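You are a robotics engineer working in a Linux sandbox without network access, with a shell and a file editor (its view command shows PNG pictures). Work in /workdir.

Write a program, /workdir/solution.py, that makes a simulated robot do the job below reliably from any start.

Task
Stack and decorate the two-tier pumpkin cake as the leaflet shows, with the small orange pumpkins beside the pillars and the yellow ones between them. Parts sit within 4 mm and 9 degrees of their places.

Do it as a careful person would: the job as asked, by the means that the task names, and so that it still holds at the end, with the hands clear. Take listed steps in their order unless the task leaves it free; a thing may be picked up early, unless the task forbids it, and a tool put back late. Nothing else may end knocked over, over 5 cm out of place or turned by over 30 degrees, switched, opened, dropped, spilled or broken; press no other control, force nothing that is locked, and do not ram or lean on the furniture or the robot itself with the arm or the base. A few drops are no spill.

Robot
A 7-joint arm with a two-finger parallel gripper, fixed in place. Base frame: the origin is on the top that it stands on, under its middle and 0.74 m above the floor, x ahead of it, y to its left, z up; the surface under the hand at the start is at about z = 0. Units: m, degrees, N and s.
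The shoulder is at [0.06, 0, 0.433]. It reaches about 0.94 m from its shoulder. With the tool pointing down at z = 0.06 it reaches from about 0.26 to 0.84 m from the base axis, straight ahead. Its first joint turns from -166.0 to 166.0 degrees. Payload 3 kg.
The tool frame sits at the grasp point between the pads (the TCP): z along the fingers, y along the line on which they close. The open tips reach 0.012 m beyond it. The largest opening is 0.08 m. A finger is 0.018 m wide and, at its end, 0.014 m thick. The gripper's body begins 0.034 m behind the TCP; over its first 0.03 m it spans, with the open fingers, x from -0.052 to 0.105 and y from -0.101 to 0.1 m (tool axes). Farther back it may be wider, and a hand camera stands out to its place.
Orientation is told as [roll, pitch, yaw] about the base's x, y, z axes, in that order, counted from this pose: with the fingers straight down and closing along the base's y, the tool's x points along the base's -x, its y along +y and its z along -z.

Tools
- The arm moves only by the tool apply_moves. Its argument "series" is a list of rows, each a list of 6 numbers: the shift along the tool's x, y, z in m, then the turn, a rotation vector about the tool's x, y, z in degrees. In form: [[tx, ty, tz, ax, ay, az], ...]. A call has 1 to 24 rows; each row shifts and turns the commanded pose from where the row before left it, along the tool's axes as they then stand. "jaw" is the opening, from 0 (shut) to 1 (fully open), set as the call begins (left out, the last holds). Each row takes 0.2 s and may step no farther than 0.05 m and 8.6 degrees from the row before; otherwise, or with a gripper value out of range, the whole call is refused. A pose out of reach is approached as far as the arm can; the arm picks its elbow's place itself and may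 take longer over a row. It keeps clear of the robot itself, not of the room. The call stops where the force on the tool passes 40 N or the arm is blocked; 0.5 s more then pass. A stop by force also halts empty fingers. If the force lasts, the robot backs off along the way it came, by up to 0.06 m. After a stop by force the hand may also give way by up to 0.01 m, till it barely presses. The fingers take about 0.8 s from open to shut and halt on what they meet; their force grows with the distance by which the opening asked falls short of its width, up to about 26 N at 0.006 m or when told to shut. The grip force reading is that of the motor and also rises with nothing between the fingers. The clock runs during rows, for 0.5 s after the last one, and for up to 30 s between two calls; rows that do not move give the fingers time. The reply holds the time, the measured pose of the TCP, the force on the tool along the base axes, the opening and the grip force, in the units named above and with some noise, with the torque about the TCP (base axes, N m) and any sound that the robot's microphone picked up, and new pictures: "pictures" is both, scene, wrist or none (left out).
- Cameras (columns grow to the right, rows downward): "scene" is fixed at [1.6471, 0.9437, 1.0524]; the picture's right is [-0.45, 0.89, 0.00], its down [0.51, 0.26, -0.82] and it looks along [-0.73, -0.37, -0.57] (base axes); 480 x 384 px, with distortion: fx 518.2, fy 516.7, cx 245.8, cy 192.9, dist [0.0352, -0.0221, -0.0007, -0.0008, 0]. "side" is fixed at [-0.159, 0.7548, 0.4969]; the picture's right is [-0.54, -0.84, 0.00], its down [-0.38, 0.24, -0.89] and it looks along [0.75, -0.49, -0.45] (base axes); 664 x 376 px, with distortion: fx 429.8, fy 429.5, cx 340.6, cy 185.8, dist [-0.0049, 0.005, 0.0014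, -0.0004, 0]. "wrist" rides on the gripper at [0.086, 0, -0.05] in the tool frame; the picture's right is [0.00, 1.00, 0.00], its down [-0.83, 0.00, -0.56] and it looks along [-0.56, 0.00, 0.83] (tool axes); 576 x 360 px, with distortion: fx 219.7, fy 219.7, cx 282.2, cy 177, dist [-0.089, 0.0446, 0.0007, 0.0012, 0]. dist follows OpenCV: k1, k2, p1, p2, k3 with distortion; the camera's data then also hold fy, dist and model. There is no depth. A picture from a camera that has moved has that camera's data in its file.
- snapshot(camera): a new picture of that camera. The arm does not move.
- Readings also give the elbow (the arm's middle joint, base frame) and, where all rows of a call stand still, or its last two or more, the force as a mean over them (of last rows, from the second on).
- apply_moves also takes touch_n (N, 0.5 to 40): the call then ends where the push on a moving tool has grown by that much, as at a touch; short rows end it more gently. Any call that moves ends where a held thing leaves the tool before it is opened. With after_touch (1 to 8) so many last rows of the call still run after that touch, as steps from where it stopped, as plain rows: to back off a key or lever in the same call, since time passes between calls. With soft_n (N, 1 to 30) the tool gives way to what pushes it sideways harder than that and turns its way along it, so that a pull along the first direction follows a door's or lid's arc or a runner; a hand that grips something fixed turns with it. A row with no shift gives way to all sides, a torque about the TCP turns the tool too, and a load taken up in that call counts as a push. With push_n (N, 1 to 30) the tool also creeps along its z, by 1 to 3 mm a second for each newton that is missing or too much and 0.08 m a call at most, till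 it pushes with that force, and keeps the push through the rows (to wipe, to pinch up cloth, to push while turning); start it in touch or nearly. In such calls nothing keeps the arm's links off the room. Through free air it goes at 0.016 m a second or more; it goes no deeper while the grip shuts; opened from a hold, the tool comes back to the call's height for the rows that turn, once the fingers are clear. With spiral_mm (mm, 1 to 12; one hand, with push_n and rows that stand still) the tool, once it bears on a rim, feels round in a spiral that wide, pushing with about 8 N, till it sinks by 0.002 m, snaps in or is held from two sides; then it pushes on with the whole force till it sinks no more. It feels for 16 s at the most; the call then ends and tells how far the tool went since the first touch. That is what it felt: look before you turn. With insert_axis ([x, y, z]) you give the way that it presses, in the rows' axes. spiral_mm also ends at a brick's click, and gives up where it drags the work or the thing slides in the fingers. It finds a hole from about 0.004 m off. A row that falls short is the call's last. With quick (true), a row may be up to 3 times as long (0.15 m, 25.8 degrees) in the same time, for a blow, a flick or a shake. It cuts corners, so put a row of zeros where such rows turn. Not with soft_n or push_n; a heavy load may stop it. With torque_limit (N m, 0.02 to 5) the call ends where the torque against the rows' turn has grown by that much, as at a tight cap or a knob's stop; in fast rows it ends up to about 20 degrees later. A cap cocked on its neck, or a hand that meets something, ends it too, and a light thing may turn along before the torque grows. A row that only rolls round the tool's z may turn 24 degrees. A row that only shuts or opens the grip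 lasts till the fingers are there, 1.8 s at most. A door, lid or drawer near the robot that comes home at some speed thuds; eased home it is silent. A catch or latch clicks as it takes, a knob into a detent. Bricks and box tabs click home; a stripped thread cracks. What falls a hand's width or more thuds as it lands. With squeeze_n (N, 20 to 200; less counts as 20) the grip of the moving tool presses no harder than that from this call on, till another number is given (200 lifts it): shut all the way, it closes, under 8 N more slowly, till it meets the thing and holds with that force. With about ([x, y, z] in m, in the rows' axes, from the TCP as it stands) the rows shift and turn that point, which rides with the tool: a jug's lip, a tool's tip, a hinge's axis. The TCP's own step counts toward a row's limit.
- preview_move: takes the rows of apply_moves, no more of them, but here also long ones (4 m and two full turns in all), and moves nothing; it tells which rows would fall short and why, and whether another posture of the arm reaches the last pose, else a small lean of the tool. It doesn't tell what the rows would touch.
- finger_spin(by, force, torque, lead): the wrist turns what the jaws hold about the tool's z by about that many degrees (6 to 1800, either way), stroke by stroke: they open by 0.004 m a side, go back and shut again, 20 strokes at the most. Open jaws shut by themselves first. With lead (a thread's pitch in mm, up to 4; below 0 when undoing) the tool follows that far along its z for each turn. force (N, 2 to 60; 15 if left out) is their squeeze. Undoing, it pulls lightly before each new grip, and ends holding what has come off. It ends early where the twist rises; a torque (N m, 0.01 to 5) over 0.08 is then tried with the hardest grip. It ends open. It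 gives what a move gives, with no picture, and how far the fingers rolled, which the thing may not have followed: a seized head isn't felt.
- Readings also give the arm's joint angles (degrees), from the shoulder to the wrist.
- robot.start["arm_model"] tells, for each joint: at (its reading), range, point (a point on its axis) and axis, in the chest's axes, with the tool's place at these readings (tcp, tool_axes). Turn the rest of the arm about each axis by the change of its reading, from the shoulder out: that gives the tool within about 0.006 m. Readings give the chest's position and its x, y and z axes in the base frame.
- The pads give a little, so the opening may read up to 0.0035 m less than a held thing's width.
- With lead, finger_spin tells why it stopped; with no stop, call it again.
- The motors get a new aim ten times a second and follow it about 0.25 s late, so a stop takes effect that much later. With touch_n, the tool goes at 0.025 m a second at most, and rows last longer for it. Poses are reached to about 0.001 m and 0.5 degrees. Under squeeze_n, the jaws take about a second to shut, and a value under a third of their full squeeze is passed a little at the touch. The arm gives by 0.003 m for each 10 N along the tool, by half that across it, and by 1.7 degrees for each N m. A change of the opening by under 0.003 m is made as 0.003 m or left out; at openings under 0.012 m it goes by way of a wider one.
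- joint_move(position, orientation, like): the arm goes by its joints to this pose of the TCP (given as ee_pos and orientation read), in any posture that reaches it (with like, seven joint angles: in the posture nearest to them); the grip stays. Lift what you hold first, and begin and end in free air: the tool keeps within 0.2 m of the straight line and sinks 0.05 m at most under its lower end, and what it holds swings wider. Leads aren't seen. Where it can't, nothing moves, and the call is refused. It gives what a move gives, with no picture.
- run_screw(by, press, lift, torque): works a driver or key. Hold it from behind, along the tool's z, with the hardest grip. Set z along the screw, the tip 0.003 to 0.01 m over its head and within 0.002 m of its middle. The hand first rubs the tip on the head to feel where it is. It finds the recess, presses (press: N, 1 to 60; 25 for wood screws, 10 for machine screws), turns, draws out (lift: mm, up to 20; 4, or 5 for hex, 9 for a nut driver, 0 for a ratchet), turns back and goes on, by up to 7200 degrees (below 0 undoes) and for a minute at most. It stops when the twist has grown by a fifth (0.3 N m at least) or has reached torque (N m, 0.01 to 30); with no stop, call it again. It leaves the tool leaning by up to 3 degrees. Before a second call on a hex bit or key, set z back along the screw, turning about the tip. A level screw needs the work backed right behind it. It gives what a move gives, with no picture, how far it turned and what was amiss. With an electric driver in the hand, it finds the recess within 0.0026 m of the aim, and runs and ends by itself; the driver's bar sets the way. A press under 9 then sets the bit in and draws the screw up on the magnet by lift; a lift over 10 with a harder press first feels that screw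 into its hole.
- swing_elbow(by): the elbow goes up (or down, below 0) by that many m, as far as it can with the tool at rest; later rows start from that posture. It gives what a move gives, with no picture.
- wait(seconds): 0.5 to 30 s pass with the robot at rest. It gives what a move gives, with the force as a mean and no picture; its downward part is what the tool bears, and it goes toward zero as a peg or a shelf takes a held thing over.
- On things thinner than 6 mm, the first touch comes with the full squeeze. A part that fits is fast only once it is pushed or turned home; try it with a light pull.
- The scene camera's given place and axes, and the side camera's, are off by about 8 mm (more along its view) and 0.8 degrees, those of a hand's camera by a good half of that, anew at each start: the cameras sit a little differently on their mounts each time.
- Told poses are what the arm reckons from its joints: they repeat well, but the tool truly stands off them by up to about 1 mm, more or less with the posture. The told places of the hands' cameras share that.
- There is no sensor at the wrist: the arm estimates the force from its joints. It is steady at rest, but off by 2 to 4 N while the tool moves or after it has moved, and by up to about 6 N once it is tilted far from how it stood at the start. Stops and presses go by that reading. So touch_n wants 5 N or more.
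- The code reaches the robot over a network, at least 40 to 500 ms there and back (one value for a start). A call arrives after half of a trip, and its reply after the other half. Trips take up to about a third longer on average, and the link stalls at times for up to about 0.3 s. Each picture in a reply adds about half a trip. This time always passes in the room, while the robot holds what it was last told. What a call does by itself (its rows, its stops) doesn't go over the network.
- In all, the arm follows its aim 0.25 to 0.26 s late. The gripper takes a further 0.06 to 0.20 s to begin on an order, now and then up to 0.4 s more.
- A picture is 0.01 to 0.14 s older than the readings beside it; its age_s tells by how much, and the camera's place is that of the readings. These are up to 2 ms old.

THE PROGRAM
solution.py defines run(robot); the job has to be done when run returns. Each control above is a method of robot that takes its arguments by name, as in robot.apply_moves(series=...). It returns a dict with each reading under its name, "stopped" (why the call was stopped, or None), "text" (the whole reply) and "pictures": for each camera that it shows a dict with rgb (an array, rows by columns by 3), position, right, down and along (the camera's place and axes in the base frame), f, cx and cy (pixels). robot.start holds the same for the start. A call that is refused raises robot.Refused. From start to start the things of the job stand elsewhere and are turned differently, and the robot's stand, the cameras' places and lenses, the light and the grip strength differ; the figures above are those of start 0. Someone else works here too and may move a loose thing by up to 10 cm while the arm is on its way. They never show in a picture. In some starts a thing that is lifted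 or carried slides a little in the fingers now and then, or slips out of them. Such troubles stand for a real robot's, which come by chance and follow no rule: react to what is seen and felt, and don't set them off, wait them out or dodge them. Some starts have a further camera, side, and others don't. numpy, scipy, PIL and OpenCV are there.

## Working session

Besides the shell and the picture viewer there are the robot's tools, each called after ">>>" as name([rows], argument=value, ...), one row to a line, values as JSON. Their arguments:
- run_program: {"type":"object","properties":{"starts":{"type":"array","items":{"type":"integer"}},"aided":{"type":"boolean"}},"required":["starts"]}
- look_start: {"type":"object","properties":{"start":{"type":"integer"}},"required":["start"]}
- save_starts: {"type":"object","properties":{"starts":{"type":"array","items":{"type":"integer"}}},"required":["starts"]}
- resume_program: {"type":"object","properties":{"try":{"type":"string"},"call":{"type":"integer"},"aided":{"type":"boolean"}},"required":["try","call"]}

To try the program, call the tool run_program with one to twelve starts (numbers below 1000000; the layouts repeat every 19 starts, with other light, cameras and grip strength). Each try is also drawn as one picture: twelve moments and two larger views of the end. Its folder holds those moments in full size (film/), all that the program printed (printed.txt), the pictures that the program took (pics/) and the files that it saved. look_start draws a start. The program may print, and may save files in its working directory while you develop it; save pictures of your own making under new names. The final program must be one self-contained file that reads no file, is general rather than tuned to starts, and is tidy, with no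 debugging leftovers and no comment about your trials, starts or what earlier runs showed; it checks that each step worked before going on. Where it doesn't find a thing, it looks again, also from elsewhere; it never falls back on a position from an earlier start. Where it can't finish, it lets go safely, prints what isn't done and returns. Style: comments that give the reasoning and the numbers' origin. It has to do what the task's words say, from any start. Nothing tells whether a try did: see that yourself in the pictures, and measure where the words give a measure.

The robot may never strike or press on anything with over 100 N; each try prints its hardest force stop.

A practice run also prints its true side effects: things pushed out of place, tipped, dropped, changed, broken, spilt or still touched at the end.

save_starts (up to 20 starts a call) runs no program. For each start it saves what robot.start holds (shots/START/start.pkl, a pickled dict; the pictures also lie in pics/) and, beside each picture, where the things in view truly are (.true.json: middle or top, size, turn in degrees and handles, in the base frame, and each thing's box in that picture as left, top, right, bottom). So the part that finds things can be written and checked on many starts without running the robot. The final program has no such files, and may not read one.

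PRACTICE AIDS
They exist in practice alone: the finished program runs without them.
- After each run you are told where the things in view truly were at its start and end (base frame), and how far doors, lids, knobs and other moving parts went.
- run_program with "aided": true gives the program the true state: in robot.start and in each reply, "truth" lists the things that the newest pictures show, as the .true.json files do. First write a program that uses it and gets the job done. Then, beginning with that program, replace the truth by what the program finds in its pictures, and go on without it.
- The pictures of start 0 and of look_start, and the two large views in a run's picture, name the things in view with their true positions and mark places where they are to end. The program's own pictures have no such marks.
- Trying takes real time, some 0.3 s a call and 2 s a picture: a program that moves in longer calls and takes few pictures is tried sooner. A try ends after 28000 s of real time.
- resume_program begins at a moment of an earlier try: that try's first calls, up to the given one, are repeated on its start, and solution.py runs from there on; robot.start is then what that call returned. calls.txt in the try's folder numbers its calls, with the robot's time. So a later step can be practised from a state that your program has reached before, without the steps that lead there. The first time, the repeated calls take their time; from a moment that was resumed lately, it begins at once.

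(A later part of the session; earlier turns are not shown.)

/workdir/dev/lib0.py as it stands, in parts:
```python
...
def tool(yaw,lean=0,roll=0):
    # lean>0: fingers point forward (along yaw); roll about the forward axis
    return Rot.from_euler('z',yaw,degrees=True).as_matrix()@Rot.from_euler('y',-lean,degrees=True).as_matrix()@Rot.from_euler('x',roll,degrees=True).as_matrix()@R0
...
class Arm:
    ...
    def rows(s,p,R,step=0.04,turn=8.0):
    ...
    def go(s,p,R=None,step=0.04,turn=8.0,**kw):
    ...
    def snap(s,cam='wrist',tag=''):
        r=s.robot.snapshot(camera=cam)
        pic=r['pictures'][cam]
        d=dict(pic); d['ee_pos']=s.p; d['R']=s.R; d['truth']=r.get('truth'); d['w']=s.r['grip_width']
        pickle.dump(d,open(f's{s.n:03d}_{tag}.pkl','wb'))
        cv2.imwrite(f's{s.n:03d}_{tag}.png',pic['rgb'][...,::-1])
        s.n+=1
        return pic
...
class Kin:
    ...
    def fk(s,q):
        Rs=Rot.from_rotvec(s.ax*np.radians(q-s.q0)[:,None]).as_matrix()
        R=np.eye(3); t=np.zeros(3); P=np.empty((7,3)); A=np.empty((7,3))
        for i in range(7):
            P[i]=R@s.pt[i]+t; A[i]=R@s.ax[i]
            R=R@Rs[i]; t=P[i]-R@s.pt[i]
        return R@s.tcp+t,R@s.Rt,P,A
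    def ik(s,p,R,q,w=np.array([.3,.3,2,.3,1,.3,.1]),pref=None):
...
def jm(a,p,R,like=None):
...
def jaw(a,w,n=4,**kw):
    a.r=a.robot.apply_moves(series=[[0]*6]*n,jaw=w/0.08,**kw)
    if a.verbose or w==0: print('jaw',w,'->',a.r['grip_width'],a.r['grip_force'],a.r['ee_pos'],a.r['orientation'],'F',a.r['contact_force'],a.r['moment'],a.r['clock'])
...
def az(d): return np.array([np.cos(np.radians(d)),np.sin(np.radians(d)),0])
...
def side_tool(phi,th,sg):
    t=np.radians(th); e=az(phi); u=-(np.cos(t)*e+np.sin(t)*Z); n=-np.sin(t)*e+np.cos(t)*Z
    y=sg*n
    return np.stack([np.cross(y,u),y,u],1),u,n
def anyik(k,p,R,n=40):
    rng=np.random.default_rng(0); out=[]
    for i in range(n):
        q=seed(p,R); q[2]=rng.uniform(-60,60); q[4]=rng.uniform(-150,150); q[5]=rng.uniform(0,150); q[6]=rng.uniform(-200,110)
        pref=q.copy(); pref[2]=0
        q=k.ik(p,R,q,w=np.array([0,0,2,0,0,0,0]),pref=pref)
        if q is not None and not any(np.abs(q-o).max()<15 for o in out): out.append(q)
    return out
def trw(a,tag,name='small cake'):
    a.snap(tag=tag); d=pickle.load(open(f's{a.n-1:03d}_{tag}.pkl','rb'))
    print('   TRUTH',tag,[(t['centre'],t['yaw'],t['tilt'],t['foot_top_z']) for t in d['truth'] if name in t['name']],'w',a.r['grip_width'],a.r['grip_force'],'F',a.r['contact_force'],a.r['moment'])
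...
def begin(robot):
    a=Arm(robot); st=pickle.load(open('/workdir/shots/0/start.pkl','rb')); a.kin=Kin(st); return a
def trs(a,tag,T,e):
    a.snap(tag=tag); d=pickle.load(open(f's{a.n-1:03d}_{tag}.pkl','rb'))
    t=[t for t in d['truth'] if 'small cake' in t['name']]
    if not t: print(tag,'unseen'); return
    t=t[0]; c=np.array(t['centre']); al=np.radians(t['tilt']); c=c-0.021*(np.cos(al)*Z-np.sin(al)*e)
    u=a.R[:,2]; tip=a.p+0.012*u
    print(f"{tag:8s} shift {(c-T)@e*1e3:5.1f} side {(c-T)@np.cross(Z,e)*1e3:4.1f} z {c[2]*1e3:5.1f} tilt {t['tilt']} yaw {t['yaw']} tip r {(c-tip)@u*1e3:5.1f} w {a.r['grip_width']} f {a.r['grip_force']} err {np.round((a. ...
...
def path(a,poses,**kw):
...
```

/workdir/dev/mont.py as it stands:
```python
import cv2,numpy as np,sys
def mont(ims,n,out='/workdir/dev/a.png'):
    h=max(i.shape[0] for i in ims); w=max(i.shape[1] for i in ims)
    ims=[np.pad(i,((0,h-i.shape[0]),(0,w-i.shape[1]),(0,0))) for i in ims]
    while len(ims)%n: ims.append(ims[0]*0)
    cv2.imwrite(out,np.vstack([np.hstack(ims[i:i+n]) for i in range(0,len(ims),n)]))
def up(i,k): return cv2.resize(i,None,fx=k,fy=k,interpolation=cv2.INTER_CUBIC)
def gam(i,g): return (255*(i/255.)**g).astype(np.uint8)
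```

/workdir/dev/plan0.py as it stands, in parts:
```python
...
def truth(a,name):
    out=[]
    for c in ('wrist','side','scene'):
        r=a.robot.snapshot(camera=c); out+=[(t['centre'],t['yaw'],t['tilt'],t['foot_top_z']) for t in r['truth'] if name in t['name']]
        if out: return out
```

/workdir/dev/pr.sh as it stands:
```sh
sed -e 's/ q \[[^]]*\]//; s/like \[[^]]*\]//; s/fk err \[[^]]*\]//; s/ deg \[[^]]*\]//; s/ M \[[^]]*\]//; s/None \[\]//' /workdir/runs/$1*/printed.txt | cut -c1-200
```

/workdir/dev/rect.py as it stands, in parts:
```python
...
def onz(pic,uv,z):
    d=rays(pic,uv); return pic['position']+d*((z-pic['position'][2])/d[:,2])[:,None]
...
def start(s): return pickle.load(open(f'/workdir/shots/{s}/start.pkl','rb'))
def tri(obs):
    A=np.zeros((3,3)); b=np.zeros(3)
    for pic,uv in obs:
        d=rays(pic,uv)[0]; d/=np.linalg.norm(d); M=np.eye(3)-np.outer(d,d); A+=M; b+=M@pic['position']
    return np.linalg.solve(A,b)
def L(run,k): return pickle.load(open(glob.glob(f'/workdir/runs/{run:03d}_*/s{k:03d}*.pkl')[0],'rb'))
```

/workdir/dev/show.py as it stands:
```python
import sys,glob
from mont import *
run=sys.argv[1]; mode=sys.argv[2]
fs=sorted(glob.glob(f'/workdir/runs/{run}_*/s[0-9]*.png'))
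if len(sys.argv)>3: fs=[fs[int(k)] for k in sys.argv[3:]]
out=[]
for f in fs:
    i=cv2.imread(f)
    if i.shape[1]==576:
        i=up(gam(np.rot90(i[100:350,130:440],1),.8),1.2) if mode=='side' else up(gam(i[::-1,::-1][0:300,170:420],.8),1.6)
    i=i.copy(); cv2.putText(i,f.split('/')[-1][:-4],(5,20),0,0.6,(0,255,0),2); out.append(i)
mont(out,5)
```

View /workdir/dev/a.png

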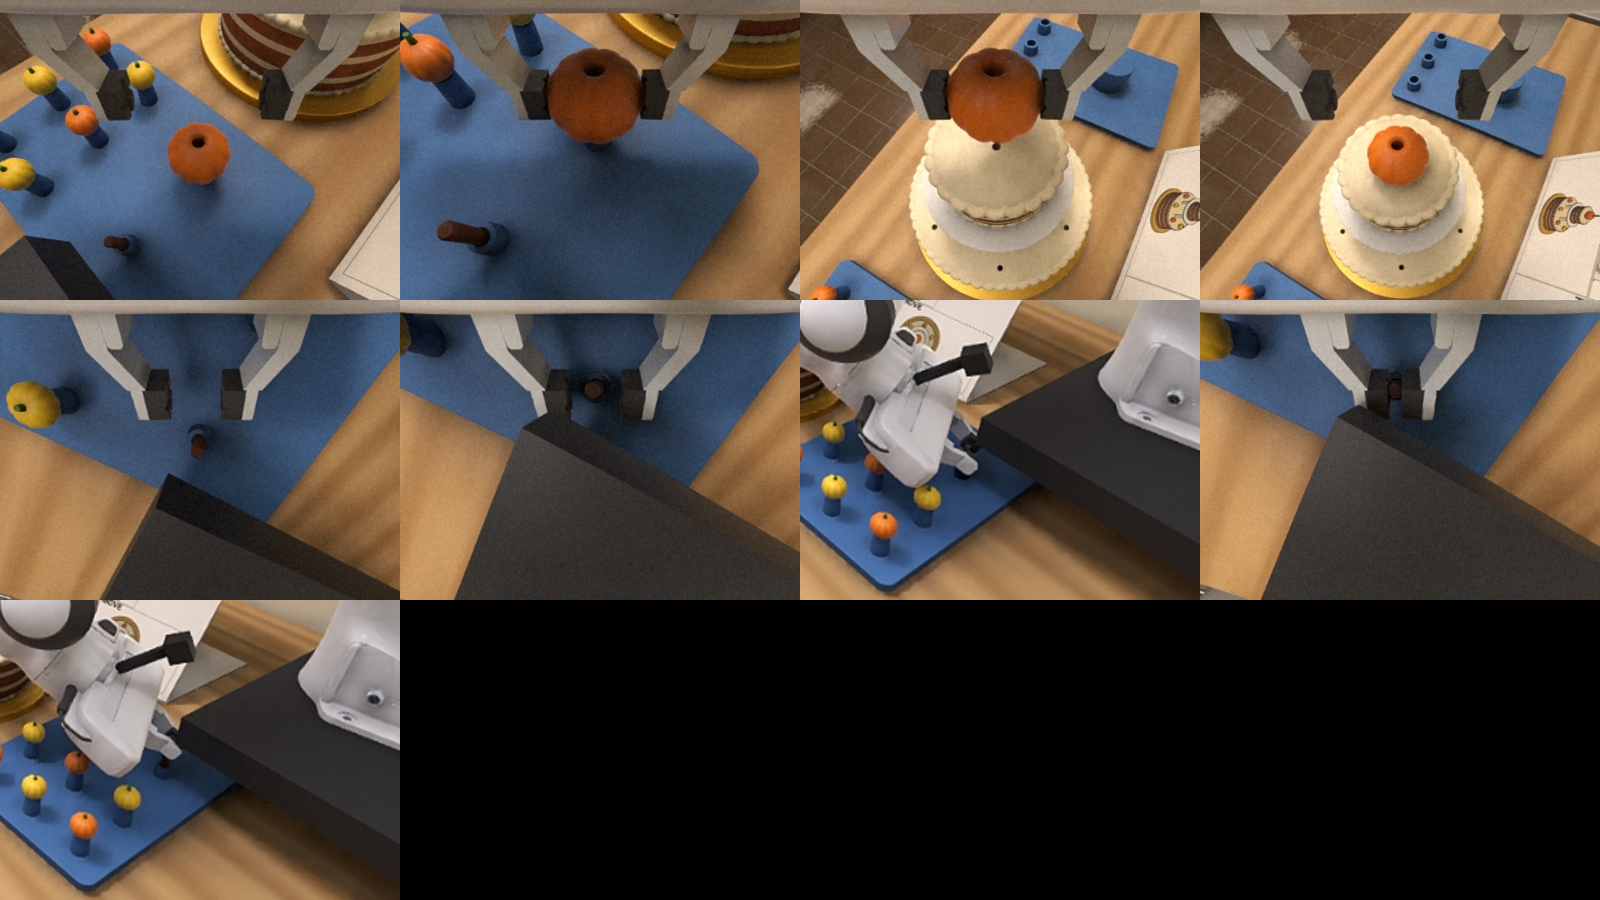

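```bash
cd /workdir; cat dev/lib0.py dev/plan0.py > solution.py; cat >> solution.py <<'EOF'
def run(robot):
    a=begin(robot)
    a.go(a.p+[0,0,0.05]); a.go([0.5,0.28,0.34])
    for p,yaw,lean in (((0.62,0.3,0.42),-110,70),((0.5,0.38,0.4),-100,65),((0.7,0.15,0.45),-120,65)):
        R=tool(yaw,lean); qs=anyik(a.kin,np.array(p),R,12); qs.sort(key=lambda q:np.abs(q-a.r['joint angles']).sum()); print(np.round(qs))
        jm(a,p,R,like=qs[0]); a.r=robot.wait(seconds=0.5); a.snap(tag='up')
EOF
cd dev; python -c "
from lib0 import *; from rect import start
k=Kin(start(0)); np.set_printoptions(suppress=True,precision=3)
p,R,P,A=k.fk(np.array([48,-20,2,166,2,49,3.])); print(P,A[3])
for p,yaw,lean in (((0.62,0.3,0.42),-110,70),((0.5,0.38,0.4),-100,65),((0.7,0.15,0.45),-120,65)):
    print([(np.round(q),k.fk(q)[2][[3,4]]) for q in anyik(k,np.array(p),tool(yaw,lean),12)])
"; grep -h -B1 -A1 forearm ../runs/034*/printed.txt | cut -c1-330
```

```text
[[ 0.06  -0.     0.433]
 [ 0.06  -0.     0.433]
 [-0.012 -0.08   0.73 ]
 [ 0.037 -0.021  0.758]
 [ 0.222  0.193  0.486]
 [ 0.222  0.193  0.486]
 [ 0.26   0.237  0.36 ]] [-0.765  0.644 -0.012]
[]
[]
[]
go [0.4283 0.2755 0.44  ] err mm [ -13.6   33.8 -134.8] deg [-0.6  2.2  2.2] F [0.8, -1.6, 0.4] M [0.16, 0.21, -0.04] w 0.0346 0.1 q [ 93 -10 -58 153 -49  14  53] t 170.1 stopped in row 4: the arm was blocked (forearm on something outside); the commanded pose is now the measured one ['the forearm leant on something, up to 178 N'
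  ask 0.02 -> 0.0194 0.0 171.2 None
```

```bash
cd /workdir/dev; python -c "
from lib0 import *; from rect import start
k=Kin(start(0)); np.set_printoptions(suppress=True,precision=3,linewidth=200)
for p,yaw,lean in (((0.62,0.25,0.4),-100,55),((0.45,0.3,0.4),-90,60),((0.6,0.3,0.4),-150,-100),((0.6,0.3,0.5),60,-100),((0.45,0.42,0.5),80,-110),((0.6,0.3,0.55),50,-120)):
    print(p,[(np.round(q),k.fk(q)[2][[3,4]].ravel()) for q in anyik(k,np.array(p),tool(yaw,lean),12)][:2])
"; grep -l -i shelf ../runs/*/solution.py | head
```

```text
(0.62, 0.25, 0.4) []
(0.45, 0.3, 0.4) []
(0.6, 0.3, 0.4) []
(0.6, 0.3, 0.5) []
(0.45, 0.42, 0.5) [(array([  35.,   81.,   59.,   50.,  152.,  177., -146.]), array([0.28 , 0.241, 0.437, 0.431, 0.596, 0.361])), (array([ 63.,  67.,  -3.,  43., -92., 162., -89.]), array([0.211, 0.285, 0.481, 0.397, 0.628, 0.431]))]
(0.6, 0.3, 0.55) []
```

```bash
cd /workdir; cat dev/lib0.py dev/plan0.py > solution.py; cat >> solution.py <<'EOF'
def run(robot):
    a=begin(robot)
    a.go(a.p+[0,0,0.05]); a.go([0.5,0.28,0.34])
    for p,phi in (((0.55,0.3,0.42),105),((0.42,0.36,0.5),115),((0.65,0.25,0.5),105)):
        R=side_tool(phi,-10,1)[0]
        jm(a,p,R,like=np.array([65,51,0,114,-71,95,-104.])); a.r=robot.wait(seconds=0.5); a.snap(tag='up')
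EOF
cd dev; python -c "
from lib0 import *; from rect import start
k=Kin(start(0)); np.set_printoptions(suppress=True,precision=3)
for p,phi in (((0.55,0.3,0.42),105),((0.42,0.36,0.5),115),((0.65,0.25,0.5),105)):
    print(k.ik(np.array(p),side_tool(phi,-10,1)[0],np.array([65,51,0,114,-71,95,-104.])))
"
```

```text
[  55.008   39.908   -2.842   89.746  -70.95   124.073 -138.549]
[  68.94    25.077   -0.742  101.777  -69.468  129.942 -139.718]
[  47.35    38.436   -5.712   82.169  -81.573  117.225 -150.85 ]
```

>>> run_program(starts=[0], aided=true)

```text
start 0: the program ran to its end; ended at 17 s after 11 calls; force stops 0; side effects: none; picture: runs/058_start0/film.png
truly, at the start (base frame, m): cake pillar middle [0.684, 0.355, 0.07], turned -177.0 degrees; cake pillar middle [0.749, 0.358, 0.07], turned -177.0 degrees; cake pillar middle [0.814, 0.362, 0.07], turned -177.0 degrees; small sugar pumpkin middle [0.262, 0.37, 0.036], turned -178.0 degrees; small sugar pumpkin middle [0.198, 0.368, 0.036], turned -178.0 degrees; small sugar pumpkin middle [0.2, 0.303, 0.036], turned -178.0 degrees; small sugar pumpkin middle [0.265, 0.305, 0.036], turned -178.0 degrees; small sugar pumpkin middle [0.133, 0.365, 0.036], turned -178.0 degrees; small sugar pumpkin middle [0.135, 0.3, 0.036], turned -178.0 degrees; small cake tier middle [0.757, 0.209, 0.073], turned -177.0 degrees; large sugar pumpkin middle [0.244, 0.21, 0.041], turned -178.0 degrees; cinnamon stick middle [0.159, 0.206, 0.032], turned -178.0 degrees; cake leaflet middle [0.465, -0.025, 0.133], turned 180.0 degrees; large cake tier middle [0.465, 0.255, 0.039], turned -180.0 degrees
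truly, at the end (base frame, m): cake pillar middle [0.684, 0.355, 0.07], turned -177.0 degrees; cake pillar middle [0.749, 0.358, 0.07], turned -177.0 degrees; cake pillar middle [0.814, 0.362, 0.07], turned -177.0 degrees; small sugar pumpkin middle [0.262, 0.37, 0.036], turned -178.0 degrees; small sugar pumpkin middle [0.198, 0.368, 0.036], turned -178.0 degrees; small sugar pumpkin middle [0.2, 0.303, 0.036], turned -178.0 degrees; small sugar pumpkin middle [0.265, 0.305, 0.036], turned -178.0 degrees; small sugar pumpkin middle [0.133, 0.365, 0.036], turned -178.0 degrees; small sugar pumpkin middle [0.135, 0.3, 0.036], turned -178.0 degrees; small cake tier middle [0.757, 0.209, 0.073], turned -177.0 degrees; large sugar pumpkin middle [0.244, 0.21, 0.041], turned -178.0 degrees; cinnamon stick middle [0.159, 0.206, 0.032], turned -178.0 degrees
jm [0.55 0.3  0.42] err [-0.4  0.3 -0.1] deg [-0.1  0.2 -0.1] like [  55.   40.   -3.   90.  -71.  124. -139.] q [54.3, 40.0, -1.9, 89.6, -71.3, 124.6, -138.6] fk err [ 0.1 -0.2 -0.1] F [1.2, -6.4, -2.1] t 8.4 None
jm [0.42 0.36 0.5 ] err [0.  0.2 0. ] deg [ 0.1  0.  -0.2] like [  69.   25.   -1.  102.  -69.  130. -140.] q [67.6, 25.2, 0.9, 101.5, -69.7, 130.5, -139.6] fk err [-0.5  0.5 -0.1] F [1.4, -6.3, -2.4] t 11.9 None
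jm [0.65 0.25 0.5 ] err [-0.1  0.8  0.1] deg [-0.   0.1  0. ] like [  47.   38.   -6.   82.  -82.  117. -151.] q [47.9, 38.5, -6.4, 82.1, -81.2, 116.9, -151.1] fk err [ 0.1  0.1 -0.3] F [0.5, -5.6, -1.8] t 15.7 None
```

```bash
cd /workdir/dev; python -c "
from mont import *
import glob
fs=sorted(glob.glob('../runs/058*/s0*.png'))
mont([up(gam(np.rot90(cv2.imread(f),1),.8),1.4) for f in fs],3)"
```

```text
(no output)
```

View /workdir/dev/a.png

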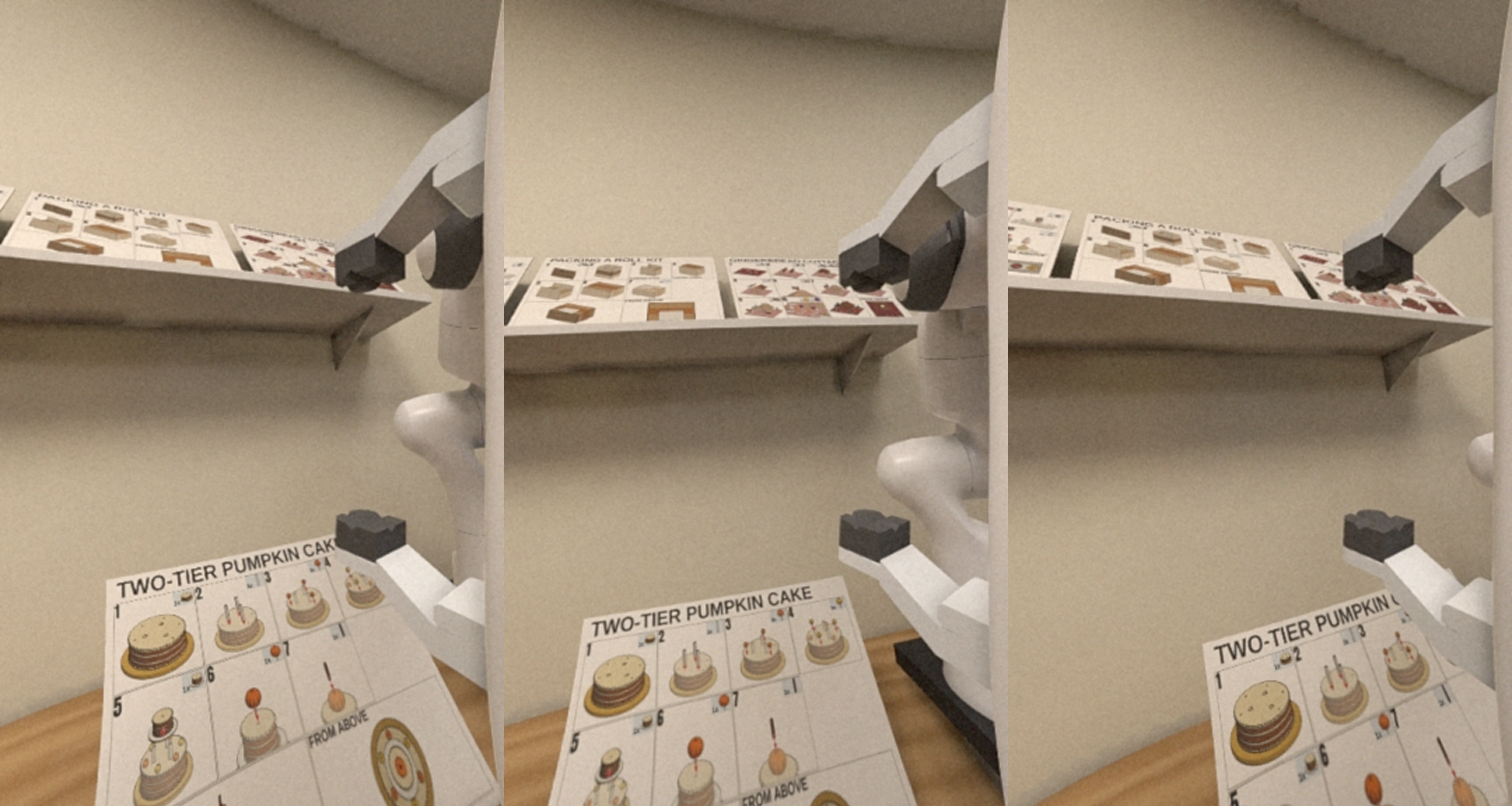

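```bash
cd /workdir/dev; python -c "
from rect import *; from mont import *
np.set_printoptions(suppress=True,precision=4)
P=[L(58,k) for k in range(3)]
f=lambda x,y:(575-(y+.5)/1.4+.5,(x+.5)/1.4-.5)
print('corner',tri([(P[0],f(431,302)),(P[2],f(485,326))]))
print('bracket tip',tri([(P[0],f(335,371)),(P[1],f(340,393)),(P[2],f(381,391))]))
print('bracket front',tri([(P[0],f(373,306)),(P[1],f(366,335)),(P[2],f(428,330))]))
print('leaf TL',tri([(P[0],f(106,579)),(P[1],f(80,615)),(P[2],f(194,644))]))
for k,pts in ((0,[(0,262),(300,288)]),(1,[(0,333),(300,327)]),(2,[(0,284),(300,310)])):
    print(k,[onz(P[k],f(*p),0.68)[0] for p in pts])
Q=[L(57,k) for k in (0,4,5,7)]
mont([up(gam(q['rgb'][::-1,::-1,::-1][y:y+110,x:x+130],.6),4) for q,x,y in zip(Q,(90,200,170,170),(200,130,70,70))],4)
"
```

```text
corner [-0.0736 -0.1327  0.7423]
bracket tip [ 0.0673 -0.3663  0.6355]
bracket front [ 0.0836 -0.1655  0.7344]
leaf TL [ 0.6749 -0.0814  0.271 ]
0 [array([ 0.7837, -0.0469,  0.68  ]), array([ 0.3574, -0.044 ,  0.68  ])]
1 [array([0.7288, 0.0218, 0.68  ]), array([0.3069, 0.006 , 0.68  ])]
2 [array([ 0.8498, -0.0096,  0.68  ]), array([ 0.5081, -0.0229,  0.68  ])]
```

View /workdir/dev/a.png

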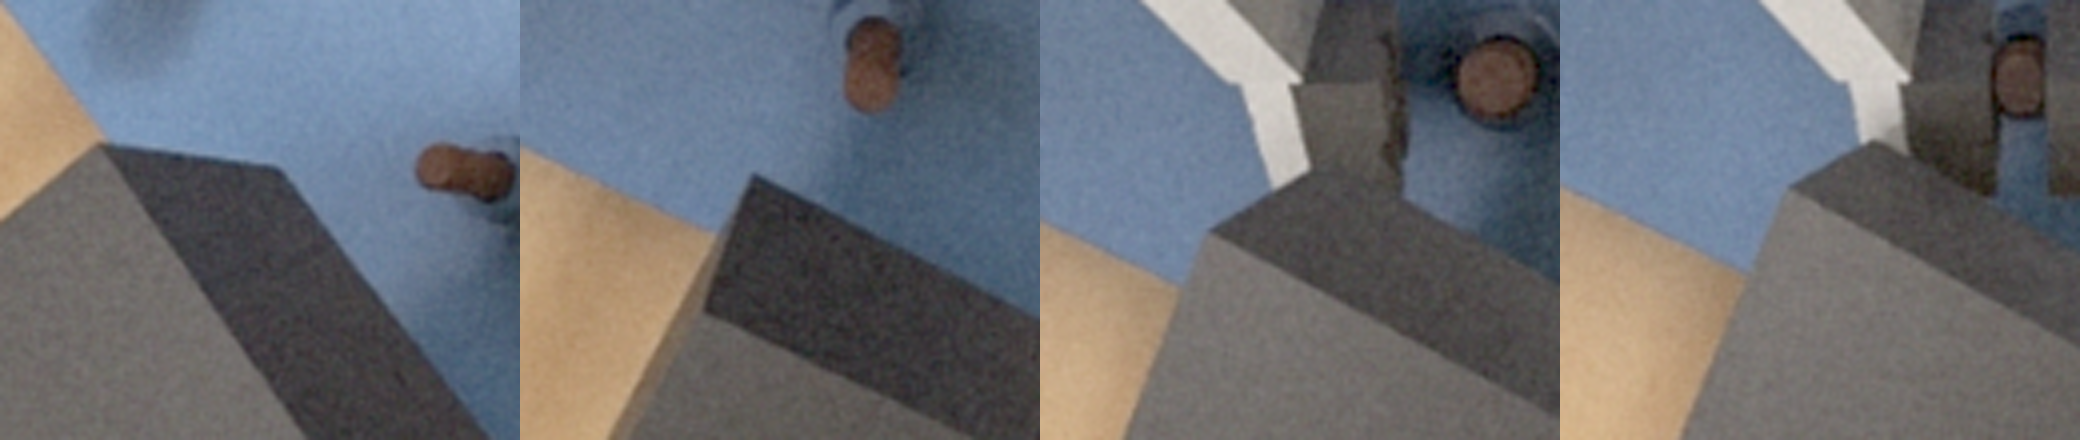

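```bash
cd /workdir/dev; python ba.py 2>&1 | grep -A1 -B0 "^\[" | sed -n 1,4p; python -c "
from rect import *; from mont import *
from ba import *
import subprocess,re
o=subprocess.run(['python','ba.py'],capture_output=True,text=True).stdout
x=np.array([float(v) for v in re.search(r'\n\[([^\]]*)\] \n',o).group(1).split()])/1e3; print(x[:6])
def cal(p):
    R=np.stack([p['right'],p['down'],p['along']],1); q=dict(p); q['position']=p['position']+R@x[:3]; R=R@Rot.from_rotvec(x[3:6]).as_matrix(); q['right'],q['down'],q['along']=R.T; return q
Q=[cal(L(57,k)) for k in (0,4,5,7)]; X=(90,200,170,170); Y=(200,130,70,70)
f=lambda k,x,y:(Q[k],(575-(X[k]+(x-520*k+.5)/4-.5),359-(Y[k]+(y+.5)/4-.5)))
print('top',tri([f(0,101,143),f(1,706,311),f(2,1210,232),f(3,1788,188)]))
print('bot',tri([f(0,276,166),f(1,753,174),f(3,1873,139)]))
print('cin top',tri([f(0,441,166),f(1,871,86),f(2,1497,78)]))
print('front edge',[onz(*f(*a),0.1)[0] for a in ((0,308,440),(1,1020,440),(2,1559,415))],'left',[onz(*f(*a),0.1)[0] for a in ((0,0,220),(2,1124,440))])
"
cd /workdir; cat dev/lib0.py dev/plan0.py > solution.py; cat >> solution.py <<'EOF'
def run(robot):
    a=begin(robot); K=np.array([0.465,0.255,0])
    a.go(a.p+0.05*Z)
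    g=np.array([0.2625,0.370,0.05]); R=tool(60,-15)
    jm(a,g+0.1*Z,R); a.go(g+0.04*Z,R,jaw=0.5); a.go(g,R,step=0.01); jaw(a,0); a.snap(tag='grip')
    a.go(g+0.03*Z,R,step=0.005); a.go(g+0.12*Z,R); a.snap(tag='held')
    t=K+0.081*az(30)+0.094*Z; R=tool(55,-15); jm(a,t+0.09*Z,R); a.go(t+0.03*Z,R,step=0.02)
    for d in (az(55)*0.001,az(55)*0.002,az(235)*0.002,az(145)*0.002,az(325)*0.002,az(55)*0.003,az(235)*0.003,az(145)*0.005):
        a.go(t+d+0.024*Z,R,step=0.005); out=[]
        for dz in (0.022,0.021,0.02,0.019,0.018,0.017,0.016,0.014,0.012):
            a.r=robot.apply_moves(series=a.rows(t+d+dz*Z,R)+[[0]*6]*2); a.cmd=(t+d+dz*Z,R)
            F=a.r['contact_force']; out.append(f"{dz*1e3:.0f}:{(a.p[2]-a.cmd[0][2])*1e3:.1f}/{F[2]}")
            if F[2]>7: break
        print(np.round(d*1e3,1),' '.join(out),F); a.snap(tag='in'); a.go(t+d+0.026*Z,R,step=0.005)
    trw(a,'end','cake tier')
EOF
```

```text
[ -3.7106   0.1433  -6.4899  -6.478    2.4961   3.7281 464.3761 255.1505  77.8892  -2.6237  44.6926  80.4272] 
 [0.4492 0.7168 1.4963 0.7555 2.2645 2.6619 0.2246 0.2252 1.2409 3.3858 0.4214 0.7575] 
--
[[-0.0198  0.0086 -0.1171  0.3331 -0.1392 -0.1439]
[-0.0037  0.0001 -0.0065 -0.0065  0.0025  0.0037]
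top [0.1461 0.215  0.1009]
bot [0.1464 0.2152 0.0686]
cin top [0.1588 0.2053 0.0497]
front edge [array([0.1465, 0.1764, 0.1   ]), array([0.1473, 0.1799, 0.1   ]), array([0.1455, 0.1915, 0.1   ])] left [array([0.1351, 0.2161, 0.1   ]), array([0.1298, 0.2152, 0.1   ])]
```

>>> resume_program(try="006_start0", call=149, aided=true)

```text
start 0: the program ran to its end; ended at 273 s after 90 calls; force stops 0; side effects: cake pumpkin is still touched; picture: runs/059_start0/film.png
truly, at the start (base frame, m): cake pillar middle [0.684, 0.355, 0.07], turned -177.0 degrees; cake pillar middle [0.749, 0.358, 0.07], turned -177.0 degrees; cake pillar middle [0.814, 0.362, 0.07], turned -177.0 degrees; small sugar pumpkin middle [0.262, 0.37, 0.036], turned -178.0 degrees; small sugar pumpkin middle [0.198, 0.368, 0.036], turned -178.0 degrees; small sugar pumpkin middle [0.2, 0.303, 0.036], turned -178.0 degrees; small sugar pumpkin middle [0.265, 0.305, 0.036], turned -178.0 degrees; small sugar pumpkin middle [0.133, 0.365, 0.036], turned -178.0 degrees; small sugar pumpkin middle [0.135, 0.3, 0.036], turned -178.0 degrees; small cake tier middle [0.757, 0.209, 0.073], turned -177.0 degrees; large sugar pumpkin middle [0.244, 0.21, 0.041], turned -178.0 degrees; cinnamon stick middle [0.159, 0.206, 0.032], turned -178.0 degrees; cake leaflet middle [0.465, -0.025, 0.133], turned 180.0 degrees; large cake tier middle [0.465, 0.255, 0.039], turned -180.0 degrees
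truly, at the end (base frame, m): cake pillar middle [0.504, 0.278, 0.07], turned -177.0 degrees; cake pillar middle [0.465, 0.21, 0.07], turned -177.0 degrees; cake pillar middle [0.426, 0.277, 0.07], turned -175.0 degrees; small sugar pumpkin middle [0.532, 0.299, 0.105], turned 178.0 degrees; small sugar pumpkin middle [0.198, 0.368, 0.036], turned -178.0 degrees; small sugar pumpkin middle [0.2, 0.303, 0.036], turned -178.0 degrees; small sugar pumpkin middle [0.265, 0.305, 0.036], turned -178.0 degrees; small sugar pumpkin middle [0.133, 0.365, 0.036], turned -178.0 degrees; small sugar pumpkin middle [0.135, 0.3, 0.036], turned -178.0 degrees; small cake tier middle [0.757, 0.209, 0.073], turned -177.0 degrees; large sugar pumpkin middle [0.244, 0.21, 0.041], turned -178.0 degrees; cinnamon stick middle [0.159, 0.206, 0.032], turned -178.0 degrees; large cake tier middle [0.465, 0.255, 0.039], turned 180.0 degrees; tier board middle [0.755, 0.243, 0.026], turned -177.0 degrees; cake leaflet middle [0.465, -0.025, 0.133], turned 180.0 degrees; decoration board middle [0.202, 0.258, 0.017], turned -178.0 degrees
jm [0.2625 0.37   0.15  ] err [-0.2  0.1  0.5] deg [-0.1  0.   0.2] like [ 61.  19.   0. 141.   0.  35.   1.] q [61.3, 18.9, 0.0, 140.8, 0.5, 35.3, 0.6] fk err [0.1 0.6 0.6] F [2.7, -1.6, 0.7] t 171.1 None
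jaw 0 -> 0.0241 26.0 [0.2624, 0.3701, 0.0497] [0.1, 15.1, 60.2] F [0.1, 0.1, 2.6] [0.0, 0.16, -0.1] 175.5
jm [0.5351 0.2955 0.184 ] err [ 1.3 -1.   0.1] deg [-0.  -0.2 -0. ] like [ 35.  30.  -2. 113.  -6.  51. -17.] q [34.0, 30.0, -1.0, 113.5, -6.7, 50.5, -16.9] fk err [ 0.3 -0.4  0.2] F [0.0, -0.9, 1.7] t 180.9 None
[0.6 0.8 0. ] 22:0.2/2.2 21:0.2/1.8 20:0.2/2.3 19:0.1/1.8 18:0.1/2.1 17:0.2/3.1 16:0.5/3.7 14:0.0/3.0 12:0.2/3.3 [-2.0, -2.5, 3.3]
[1.1 1.6 0. ] 22:-0.3/2.6 21:-0.5/2.6 20:-0.3/3.3 19:0.7/8.3 [-0.4, -0.5, 8.3]
[-1.1 -1.6  0. ] 22:-0.1/2.6 21:-0.2/2.7 20:-0.1/2.8 19:-0.3/2.5 18:-0.4/2.3 17:-0.1/2.9 16:-0.2/2.9 14:-0.3/3.2 12:-0.1/3.7 [1.0, 1.9, 3.7]
[-1.6  1.1  0. ] 22:-0.3/2.0 21:-0.4/2.3 20:-0.2/2.5 19:-0.5/2.4 18:-0.4/2.3 17:-0.5/2.3 16:-0.2/2.5 14:-0.2/2.7 12:-0.7/2.7 [3.0, -1.7, 2.7]
[ 1.6 -1.1  0. ] 22:-0.6/1.7 21:-0.7/2.4 20:-0.1/2.6 19:0.9/7.7 [-0.6, -0.8, 7.7]
[1.7 2.5 0. ] 22:-0.4/1.3 21:-0.8/1.6 20:-0.3/2.9 19:0.7/7.7 [-0.8, -1.1, 7.7]
[-1.7 -2.5  0. ] 22:-0.9/1.5 21:-0.9/2.1 20:-0.7/2.6 19:-0.6/2.4 18:-0.6/3.0 17:-0.7/2.6 16:-0.6/2.5 14:0.1/4.0 12:-0.1/4.2 [2.1, 3.1, 4.2]
[-4.1  2.9  0. ] 22:-0.7/1.1 21:-0.8/1.5 20:-0.2/6.0 19:-0.7/3.5 18:-0.2/5.7 17:-0.8/11.5 [-2.3, -1.4, 11.5]
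   TRUTH end [([0.757, 0.209, 0.073], -177.0, 0, [0.04, 0.106]), ([0.465, 0.255, 0.039], 180.0, 0, [0.0, 0.078])] w 0.0241 26.4 F [1.7, -1.1, 0.2] [0.04, 0.37, -0.3]
```

```bash
cd /workdir; sh dev/pr.sh 028 | cut -c1-120; sh dev/pr.sh 053 | cut -c1-120; cat dev/sq.py; cd dev; python show.py 028 side 1 2 3 5 6
```

```text
jm [0.7916 0.189  0.196 ] err [-0.  -0.4  0.2]   F [0.1, 1.3, 1.1] t 174.9 None
jm [0.7052 0.2645 0.2123] err [0.2 0.6 0.6]   F [0.4, -4.3, -1.4] t 185.5 None
d0       shift  -1.8 side  0.2 z  52.0 tilt 0 yaw -176.0 tip r  43.3 w 0.0796 f 0.0 err [-0.4  0.1 -0.1] []
in       shift  -1.8 side  0.2 z  52.0 tilt 0 yaw -176.0 tip r  24.8 w 0.0796 f 0.0 err [0.3 0.1 0.2] []
a0       shift  -1.8 side  0.2 z  52.0 tilt 0 yaw -176.0 tip r  24.9 w 0.0796 f 0.7 err [0.1 0.5 0.2] []
a3       shift  -3.9 side  0.5 z  54.1 tilt 4 yaw -176.0 tip r  27.5 w 0.0799 f 1.1 err [-0.  -0.3  0.2] []
w0.068   shift  -5.6 side  0.2 z  57.2 tilt 7 yaw -175.0 tip r  27.8 w 0.068 f 0.1 err [-0.1 -0.4 -0.2] []
w0.057   shift  -7.8 side  0.5 z  58.4 tilt 11 yaw -175.0 tip r  29.2 w 0.0576 f 0.5 err [-0.  -0.6  0. ] []
w0.0535  shift  -9.2 side  1.0 z  58.5 tilt 13 yaw -175.0 tip r  31.0 w 0.0533 f 0.9 err [ 0.7 -0.3  0. ] []
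w0.05    shift -10.7 side  1.5 z  58.7 tilt 15 yaw -176.0 tip r  32.6 w 0.0508 f 2.2 err [ 0.1 -0.2 -0.8] []
par      shift -11.0 side  0.7 z  59.8 tilt 16 yaw -175.0 tip r  32.4 w 0.0508 f 2.2 err [ 0.1 -0.5 -1.1] []
lift5    shift -11.3 side -0.2 z  62.4 tilt 21 yaw -174.0 tip r  31.7 w 0.0511 f 2.9 err [ 0.7  0.4 -0.6] []
go [0.7285 0.2356 0.1112] err mm [0.5 0.6 1.1] F [1.7, -5.4, -3.7] w 0.05 0.0 t 213.7 stopped in row 5: the held thing l
lift12   shift -85.1 side 12.0 z  35.4 tilt 21 yaw 174.0 tip r 107.3 w 0.05 f 0.0 err [0. 0. 0.] ['the forearm leant on 
lift30   shift -88.9 side 10.9 z  35.3 tilt 20 yaw 172.0 tip r 108.1 w 0.05 f 0.0 err [-0.4 -0.3 -0.3] ['the forearm lea
level    shift -88.9 side 10.9 z  35.3 tilt 20 yaw 172.0 tip r 100.8 w 0.05 f 0.1 err [-0.2 -0.6  0.1] []
later    shift -88.9 side 10.9 z  35.3 tilt 20 yaw 172.0 tip r 100.8 w 0.05 f 0.1 err [-0.2 -0.6  0.1] []
start    shift  -9.2 side  1.0 z  58.5 tilt 13 yaw -175.0 tip r  30.9 w 0.0533 f 1.1 err [0. 0. 0.] ['taken']
44       shift  -9.2 side  0.3 z  56.7 tilt 15 yaw -175.0 tip r  31.1 w 0.0454 f 5.2 err [ 0.3 -0.2  0.2] []
44       shift  -9.2 side  0.3 z  56.7 tilt 15 yaw -175.0 tip r  31.0 w 0.0454 f 4.9 err [ 0.3 -0.3  0.2] []
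open     shift -10.6 side  0.9 z  59.5 tilt 13 yaw -175.0 tip r  31.9 w 0.0605 f 0.3 err [-0.5  0.  -0.7] []
open     shift -10.6 side  0.9 z  59.5 tilt 13 yaw -176.0 tip r  31.8 w 0.0605 f 0.3 err [-0.4  0.  -0.7] []
from rect import *; import sys
from scipy.spatial.transform import Rotation as Rot
from scipy.ndimage import map_coordinates, gaussian_filter1d
run=int(sys.argv[1]); phi=np.radians(float(sys.argv[2]))
for f in sorted(glob.glob(f'/workdir/runs/{run:03d}_*/s[0-9]*.pkl')):
    p=pickle.load(open(f,'rb')); t=[t for t in p['truth'] if 'small cake' in t['name']]
    if not t or p['rgb'].shape[1]!=576: continue
    t=t[0]; e=np.array([np.cos(phi),np.sin(phi),0]); Rm=Rot.from_rotvec(np.cross(e,[0,0,1])*np.radians(t['tilt'])).as_matrix()
    c=(p['position']-t['centre'])@Rm; a0=np.arctan2(c[1],c[0])
    a=a0+np.linspace(-.25,.25,15); z=np.arange(-0.02,0.05,0.0001)
    P=t['centre']+np.stack(np.broadcast_arrays(0.045*np.cos(a)[:,None],0.045*np.sin(a)[:,None],z[None]),-1)@Rm.T
    uv=project(p,P); im=p['rgb'].astype(float); g=im[...,2]/(im[...,0]+5)
    v=map_coordinates(g,[uv[...,1],uv[...,0]],order=1).mean(0); m=v<0.5
    ed=z[1:][m[1:]!=m[:-1]]*1e3; ed=ed[np.r_[np.diff(ed)>2,True]&np.r_[True,np.diff(ed)>2]]
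    print(f.split('/')[-1],p['w'],np.round(ed,1),np.round(ed[-1]-ed[-6],1) if len(ed)>5 else '')
```

View /workdir/dev/a.png

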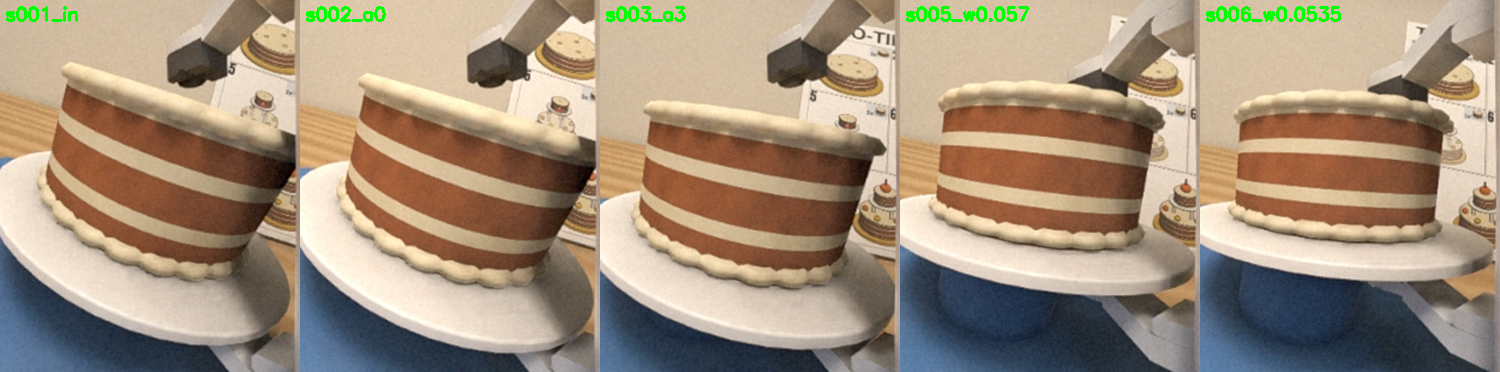

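```bash
cd /workdir; cat > dev/tier_t.py <<'EOF'
def run(robot):
    a=begin(robot); K=np.array([0.465,0.255,0])
    T=np.array([0.757,0.209,0]); phi=127; e=az(phi)
    def pose(r,z,th,w):
        R,u,n=side_tool(phi,th,1)
        return T+r*e+z*Z+w/2*n+0.005*u,R
    a.go(a.p+0.08*Z,jaw=1)
    p,R=pose(0.068,0.050,29,0.08); u=R[:,2]
    jm(a,p-0.02*u+0.12*Z,R,like=np.array([31,50,0,88,-86,56,-129.]))
    a.go(p-0.02*u+0.02*Z,R,step=0.02); a.go(p-0.02*u,R,step=0.004); a.go(p,R,step=0.004)
    a.go(*pose(0.047,0.050,29,0.08),step=0.004); trs(a,'in',T,e); r=0.047; sh=0
    if DRAG:
        path(a,[(*pose(r,0.055,29,0.08),2),(*pose(r+DRAG,0.055,29,0.08),4),(*pose(r+DRAG,0.050,29,0.08),2)]); trs(a,'drag',T,e)
        a.go(*pose(r,0.050,29,0.08),step=0.003); trs(a,'in2',T,e)
    a.go(*pose(r,0.052,27.5,0.08),step=0.002,turn=1)
    a.go(*pose(r,0.0595,21,0.08),step=0.002,turn=1); trs(a,'tip',T,e)
    a.go(*pose(r,0.063,19,0.08),step=0.002,turn=1); trs(a,'tip2',T,e)
    a.r=robot.apply_moves(series=[[0]*6]*3,jaw=W/0.08); trs(a,'shut',T,e)
    p,R=a.cmd
    a.go(p+0.006*Z,side_tool(phi,15,1)[0],step=0.002,turn=1.5); trs(a,'lift6',T,e)
    a.go(p+0.03*Z,side_tool(phi,12,1)[0],step=0.005,turn=1.5); trs(a,'lift30',T,e)
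    a.go(p+0.13*Z,side_tool(phi,12,1)[0],step=0.01,turn=1.5); trs(a,'up',T,e)
    a.r=robot.wait(seconds=15); trs(a,'up',T,e)
    t=truth(a,'small cake')[0]
    R=a.R; c=R.T@(np.array(t[0])-a.p); h=-a.r['grip_width']/2-0.0008; c[1]=h; print('in hand',c)
    rel=phi-(t[1]+180); far=c+0.045*np.array([np.sin(np.radians(rel-270)),0,-np.cos(np.radians(rel-270))]); print(far)
    M=K+0.045*az(270)+0.127*Z; phi=rel; e=az(phi)
    R,u,n=side_tool(phi,15,1); p=M-R@far
    jm(a,p+0.07*Z,R,like=np.array([65,51,0,114,-71,95,-104.])); trs(a,'over',K,e)
    a.go(p+0.018*Z-0.0025*e,R,step=0.01); a.go(p+0.008*Z-0.002*e,R,step=0.002); a.go(p+0.002*Z-0.0005*e,R,step=0.002); trs(a,'2',K,e)
    jaw(a,0.08,3); trs(a,'open',K,e)
    a.go(a.cmd[0]+0.012*e-0.002*Z,R,step=0.003); a.go(a.cmd[0]+0.012*e-0.008*Z,R,step=0.003); a.go(a.cmd[0]+0.03*e,R,step=0.006); trs(a,'away',K,e)
EOF
(cat dev/lib0.py dev/plan0.py; echo "DRAG=0.006; W=0.042"; cat dev/tier_t.py) > solution.py
```

```text
(no output)
```

>>> resume_program(try="006_start0", call=149, aided=true)

```text
start 0: the program ran to its end; ended at 230 s after 39 calls; force stops 0; side effects: none; picture: runs/060_start0/film.png
truly, at the start (base frame, m): cake pillar middle [0.684, 0.355, 0.07], turned -177.0 degrees; cake pillar middle [0.749, 0.358, 0.07], turned -177.0 degrees; cake pillar middle [0.814, 0.362, 0.07], turned -177.0 degrees; small sugar pumpkin middle [0.262, 0.37, 0.036], turned -178.0 degrees; small sugar pumpkin middle [0.198, 0.368, 0.036], turned -178.0 degrees; small sugar pumpkin middle [0.2, 0.303, 0.036], turned -178.0 degrees; small sugar pumpkin middle [0.265, 0.305, 0.036], turned -178.0 degrees; small sugar pumpkin middle [0.133, 0.365, 0.036], turned -178.0 degrees; small sugar pumpkin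 middle [0.135, 0.3, 0.036], turned -178.0 degrees; small cake tier middle [0.757, 0.209, 0.073], turned -177.0 degrees; large sugar pumpkin middle [0.244, 0.21, 0.041], turned -178.0 degrees; cinnamon stick middle [0.159, 0.206, 0.032], turned -178.0 degrees; cake leaflet middle [0.465, -0.025, 0.133], turned 180.0 degrees; large cake tier middle [0.465, 0.255, 0.039], turned -180.0 degrees
truly, at the end (base frame, m): cake pillar middle [0.504, 0.278, 0.07], turned -177.0 degrees; cake pillar middle [0.465, 0.21, 0.07], turned -176.0 degrees; cake pillar middle [0.426, 0.278, 0.07], turned -175.0 degrees; small sugar pumpkin middle [0.262, 0.37, 0.036], turned -178.0 degrees; small sugar pumpkin middle [0.198, 0.368, 0.036], turned -178.0 degrees; small sugar pumpkin middle [0.2, 0.303, 0.036], turned -178.0 degrees; small sugar pumpkin middle [0.265, 0.305, 0.036], turned -178.0 degrees; small sugar pumpkin middle [0.133, 0.365, 0.036], turned -178.0 degrees; small sugar pumpkin middle [0.135, 0.3, 0.036], turned -178.0 degrees; small cake tier middle [0.465, 0.256, 0.148], turned 180.0 degrees; large sugar pumpkin middle [0.244, 0.21, 0.041], turned -178.0 degrees; cinnamon stick middle [0.159, 0.206, 0.032], turned -178.0 degrees; large cake tier middle [0.465, 0.255, 0.039], turned 180.0 degrees; decoration board middle [0.202, 0.258, 0.017], turned -178.0 degrees; cake leaflet middle [0.465, -0.025, 0.133], turned 180.0 degrees; tier board middle [0.756, 0.242, 0.026], turned -177.0 degrees
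jm [0.7199 0.2583 0.2123] err [0.  0.2 0.2] deg [ 0.3 -0.  -0.1] like [  31.   48.    3.   87.  -73.   69. -138.] q [31.3, 48.3, 2.9, 87.4, -72.7, 68.5, -138.4] fk err [0.2 0.7 0.6] F [1.2, -4.3, -1.8] t 172.1 None
in       shift   0.0 side  0.0 z  52.0 tilt 0 yaw -177.0 tip r  23.4 w 0.0796 f 0.3 err [-0.   0.2 -0.1] []
drag     shift   1.4 side  0.2 z  52.0 tilt 0 yaw -177.0 tip r  27.2 w 0.0796 f 0.1 err [0.6 0.3 0.3] []
in2      shift   1.4 side  0.2 z  52.0 tilt 0 yaw -177.0 tip r  22.2 w 0.0799 f 0.2 err [0.3 0.4 0.1] []
tip      shift  -0.6 side -0.4 z  55.1 tilt 6 yaw -177.0 tip r  28.3 w 0.0796 f 0.4 err [ 0.3 -0.7  0.2] []
tip2     shift  -2.1 side  0.0 z  56.2 tilt 8 yaw -177.0 tip r  31.0 w 0.0799 f 0.6 err [ 0.2 -0.9  0.2] []
shut     shift  -4.2 side -0.2 z  58.3 tilt 20 yaw -175.0 tip r  32.8 w 0.0439 f 7.8 err [-0.1 -0.1 -0.7] []
lift6    shift  -7.0 side -0.4 z  66.8 tilt 16 yaw -175.0 tip r  32.8 w 0.0439 f 8.2 err [ 0.5 -0.1  0.4] []
lift30   shift  -9.5 side -0.6 z  92.5 tilt 13 yaw -176.0 tip r  33.6 w 0.0439 f 7.8 err [0.2 0.  0.2] []
up       shift  -8.9 side  0.2 z 192.5 tilt 13 yaw -176.0 tip r  32.4 w 0.0439 f 7.8 err [ 0.1 -0.4 -0.5] []
up       shift  -8.9 side  0.2 z 193.5 tilt 13 yaw -176.0 tip r  32.4 w 0.0439 f 7.5 err [ 0.1 -0.3  0. ] []
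in hand [-8.05475019e-06 -2.27500000e-02  4.47992568e-02]
[-0.02451681 -0.02275     0.08253943]
jm [0.4453 0.2853 0.2403] err [ 0.4  0.1 -0.1] deg [-0.  -0.1  0.1] like [  57.   30.    1.  121.  -61.   89. -116.] q [56.3, 29.9, 2.3, 121.1, -61.7, 89.4, -115.5] fk err [-0.4  0.4  0.2] F [1.7, -4.2, -4.3] t 216.4 None
over     shift   0.3 side -1.2 z 201.8 tilt 16 yaw -180.0 tip r  32.4 w 0.0439 f 7.8 err [ 0.4  0.1 -0.1] []
2        shift   0.3 side -1.2 z 134.8 tilt 16 yaw -180.0 tip r  32.0 w 0.0439 f 8.0 err [-0.   0.   0.4] []
open     shift   0.4 side -3.4 z 130.2 tilt 7 yaw 180.0 tip r  33.0 w 0.0799 f 0.5 err [-0.  -0.1  0.3] []
away     shift   0.8 side -0.5 z 127.0 tilt 0 yaw 180.0 tip r  82.7 w 0.0799 f 0.2 err [ 0.4 -0.   0.2] []
```

```bash
cd /workdir; sed -i 's/pose(0.047,0.050,29,0.08),step=0.004); trs(a,.in.,T,e); r=0.047/pose(RR,0.050,29,0.08),step=0.004); r=RR/; s/; trs(a,.tip.,T,e)//; s/; trs(a,.lift6.,T,e)//; s/; trs(a,.2.,K,e)//; s/; trs(a,.open.,K,e)//' dev/tier_t.py; (cat dev/lib0.py dev/plan0.py; echo "DRAG=0; W=0.042; RR=0.052"; cat dev/tier_t.py) > solution.py
```

```text
(no output)
```

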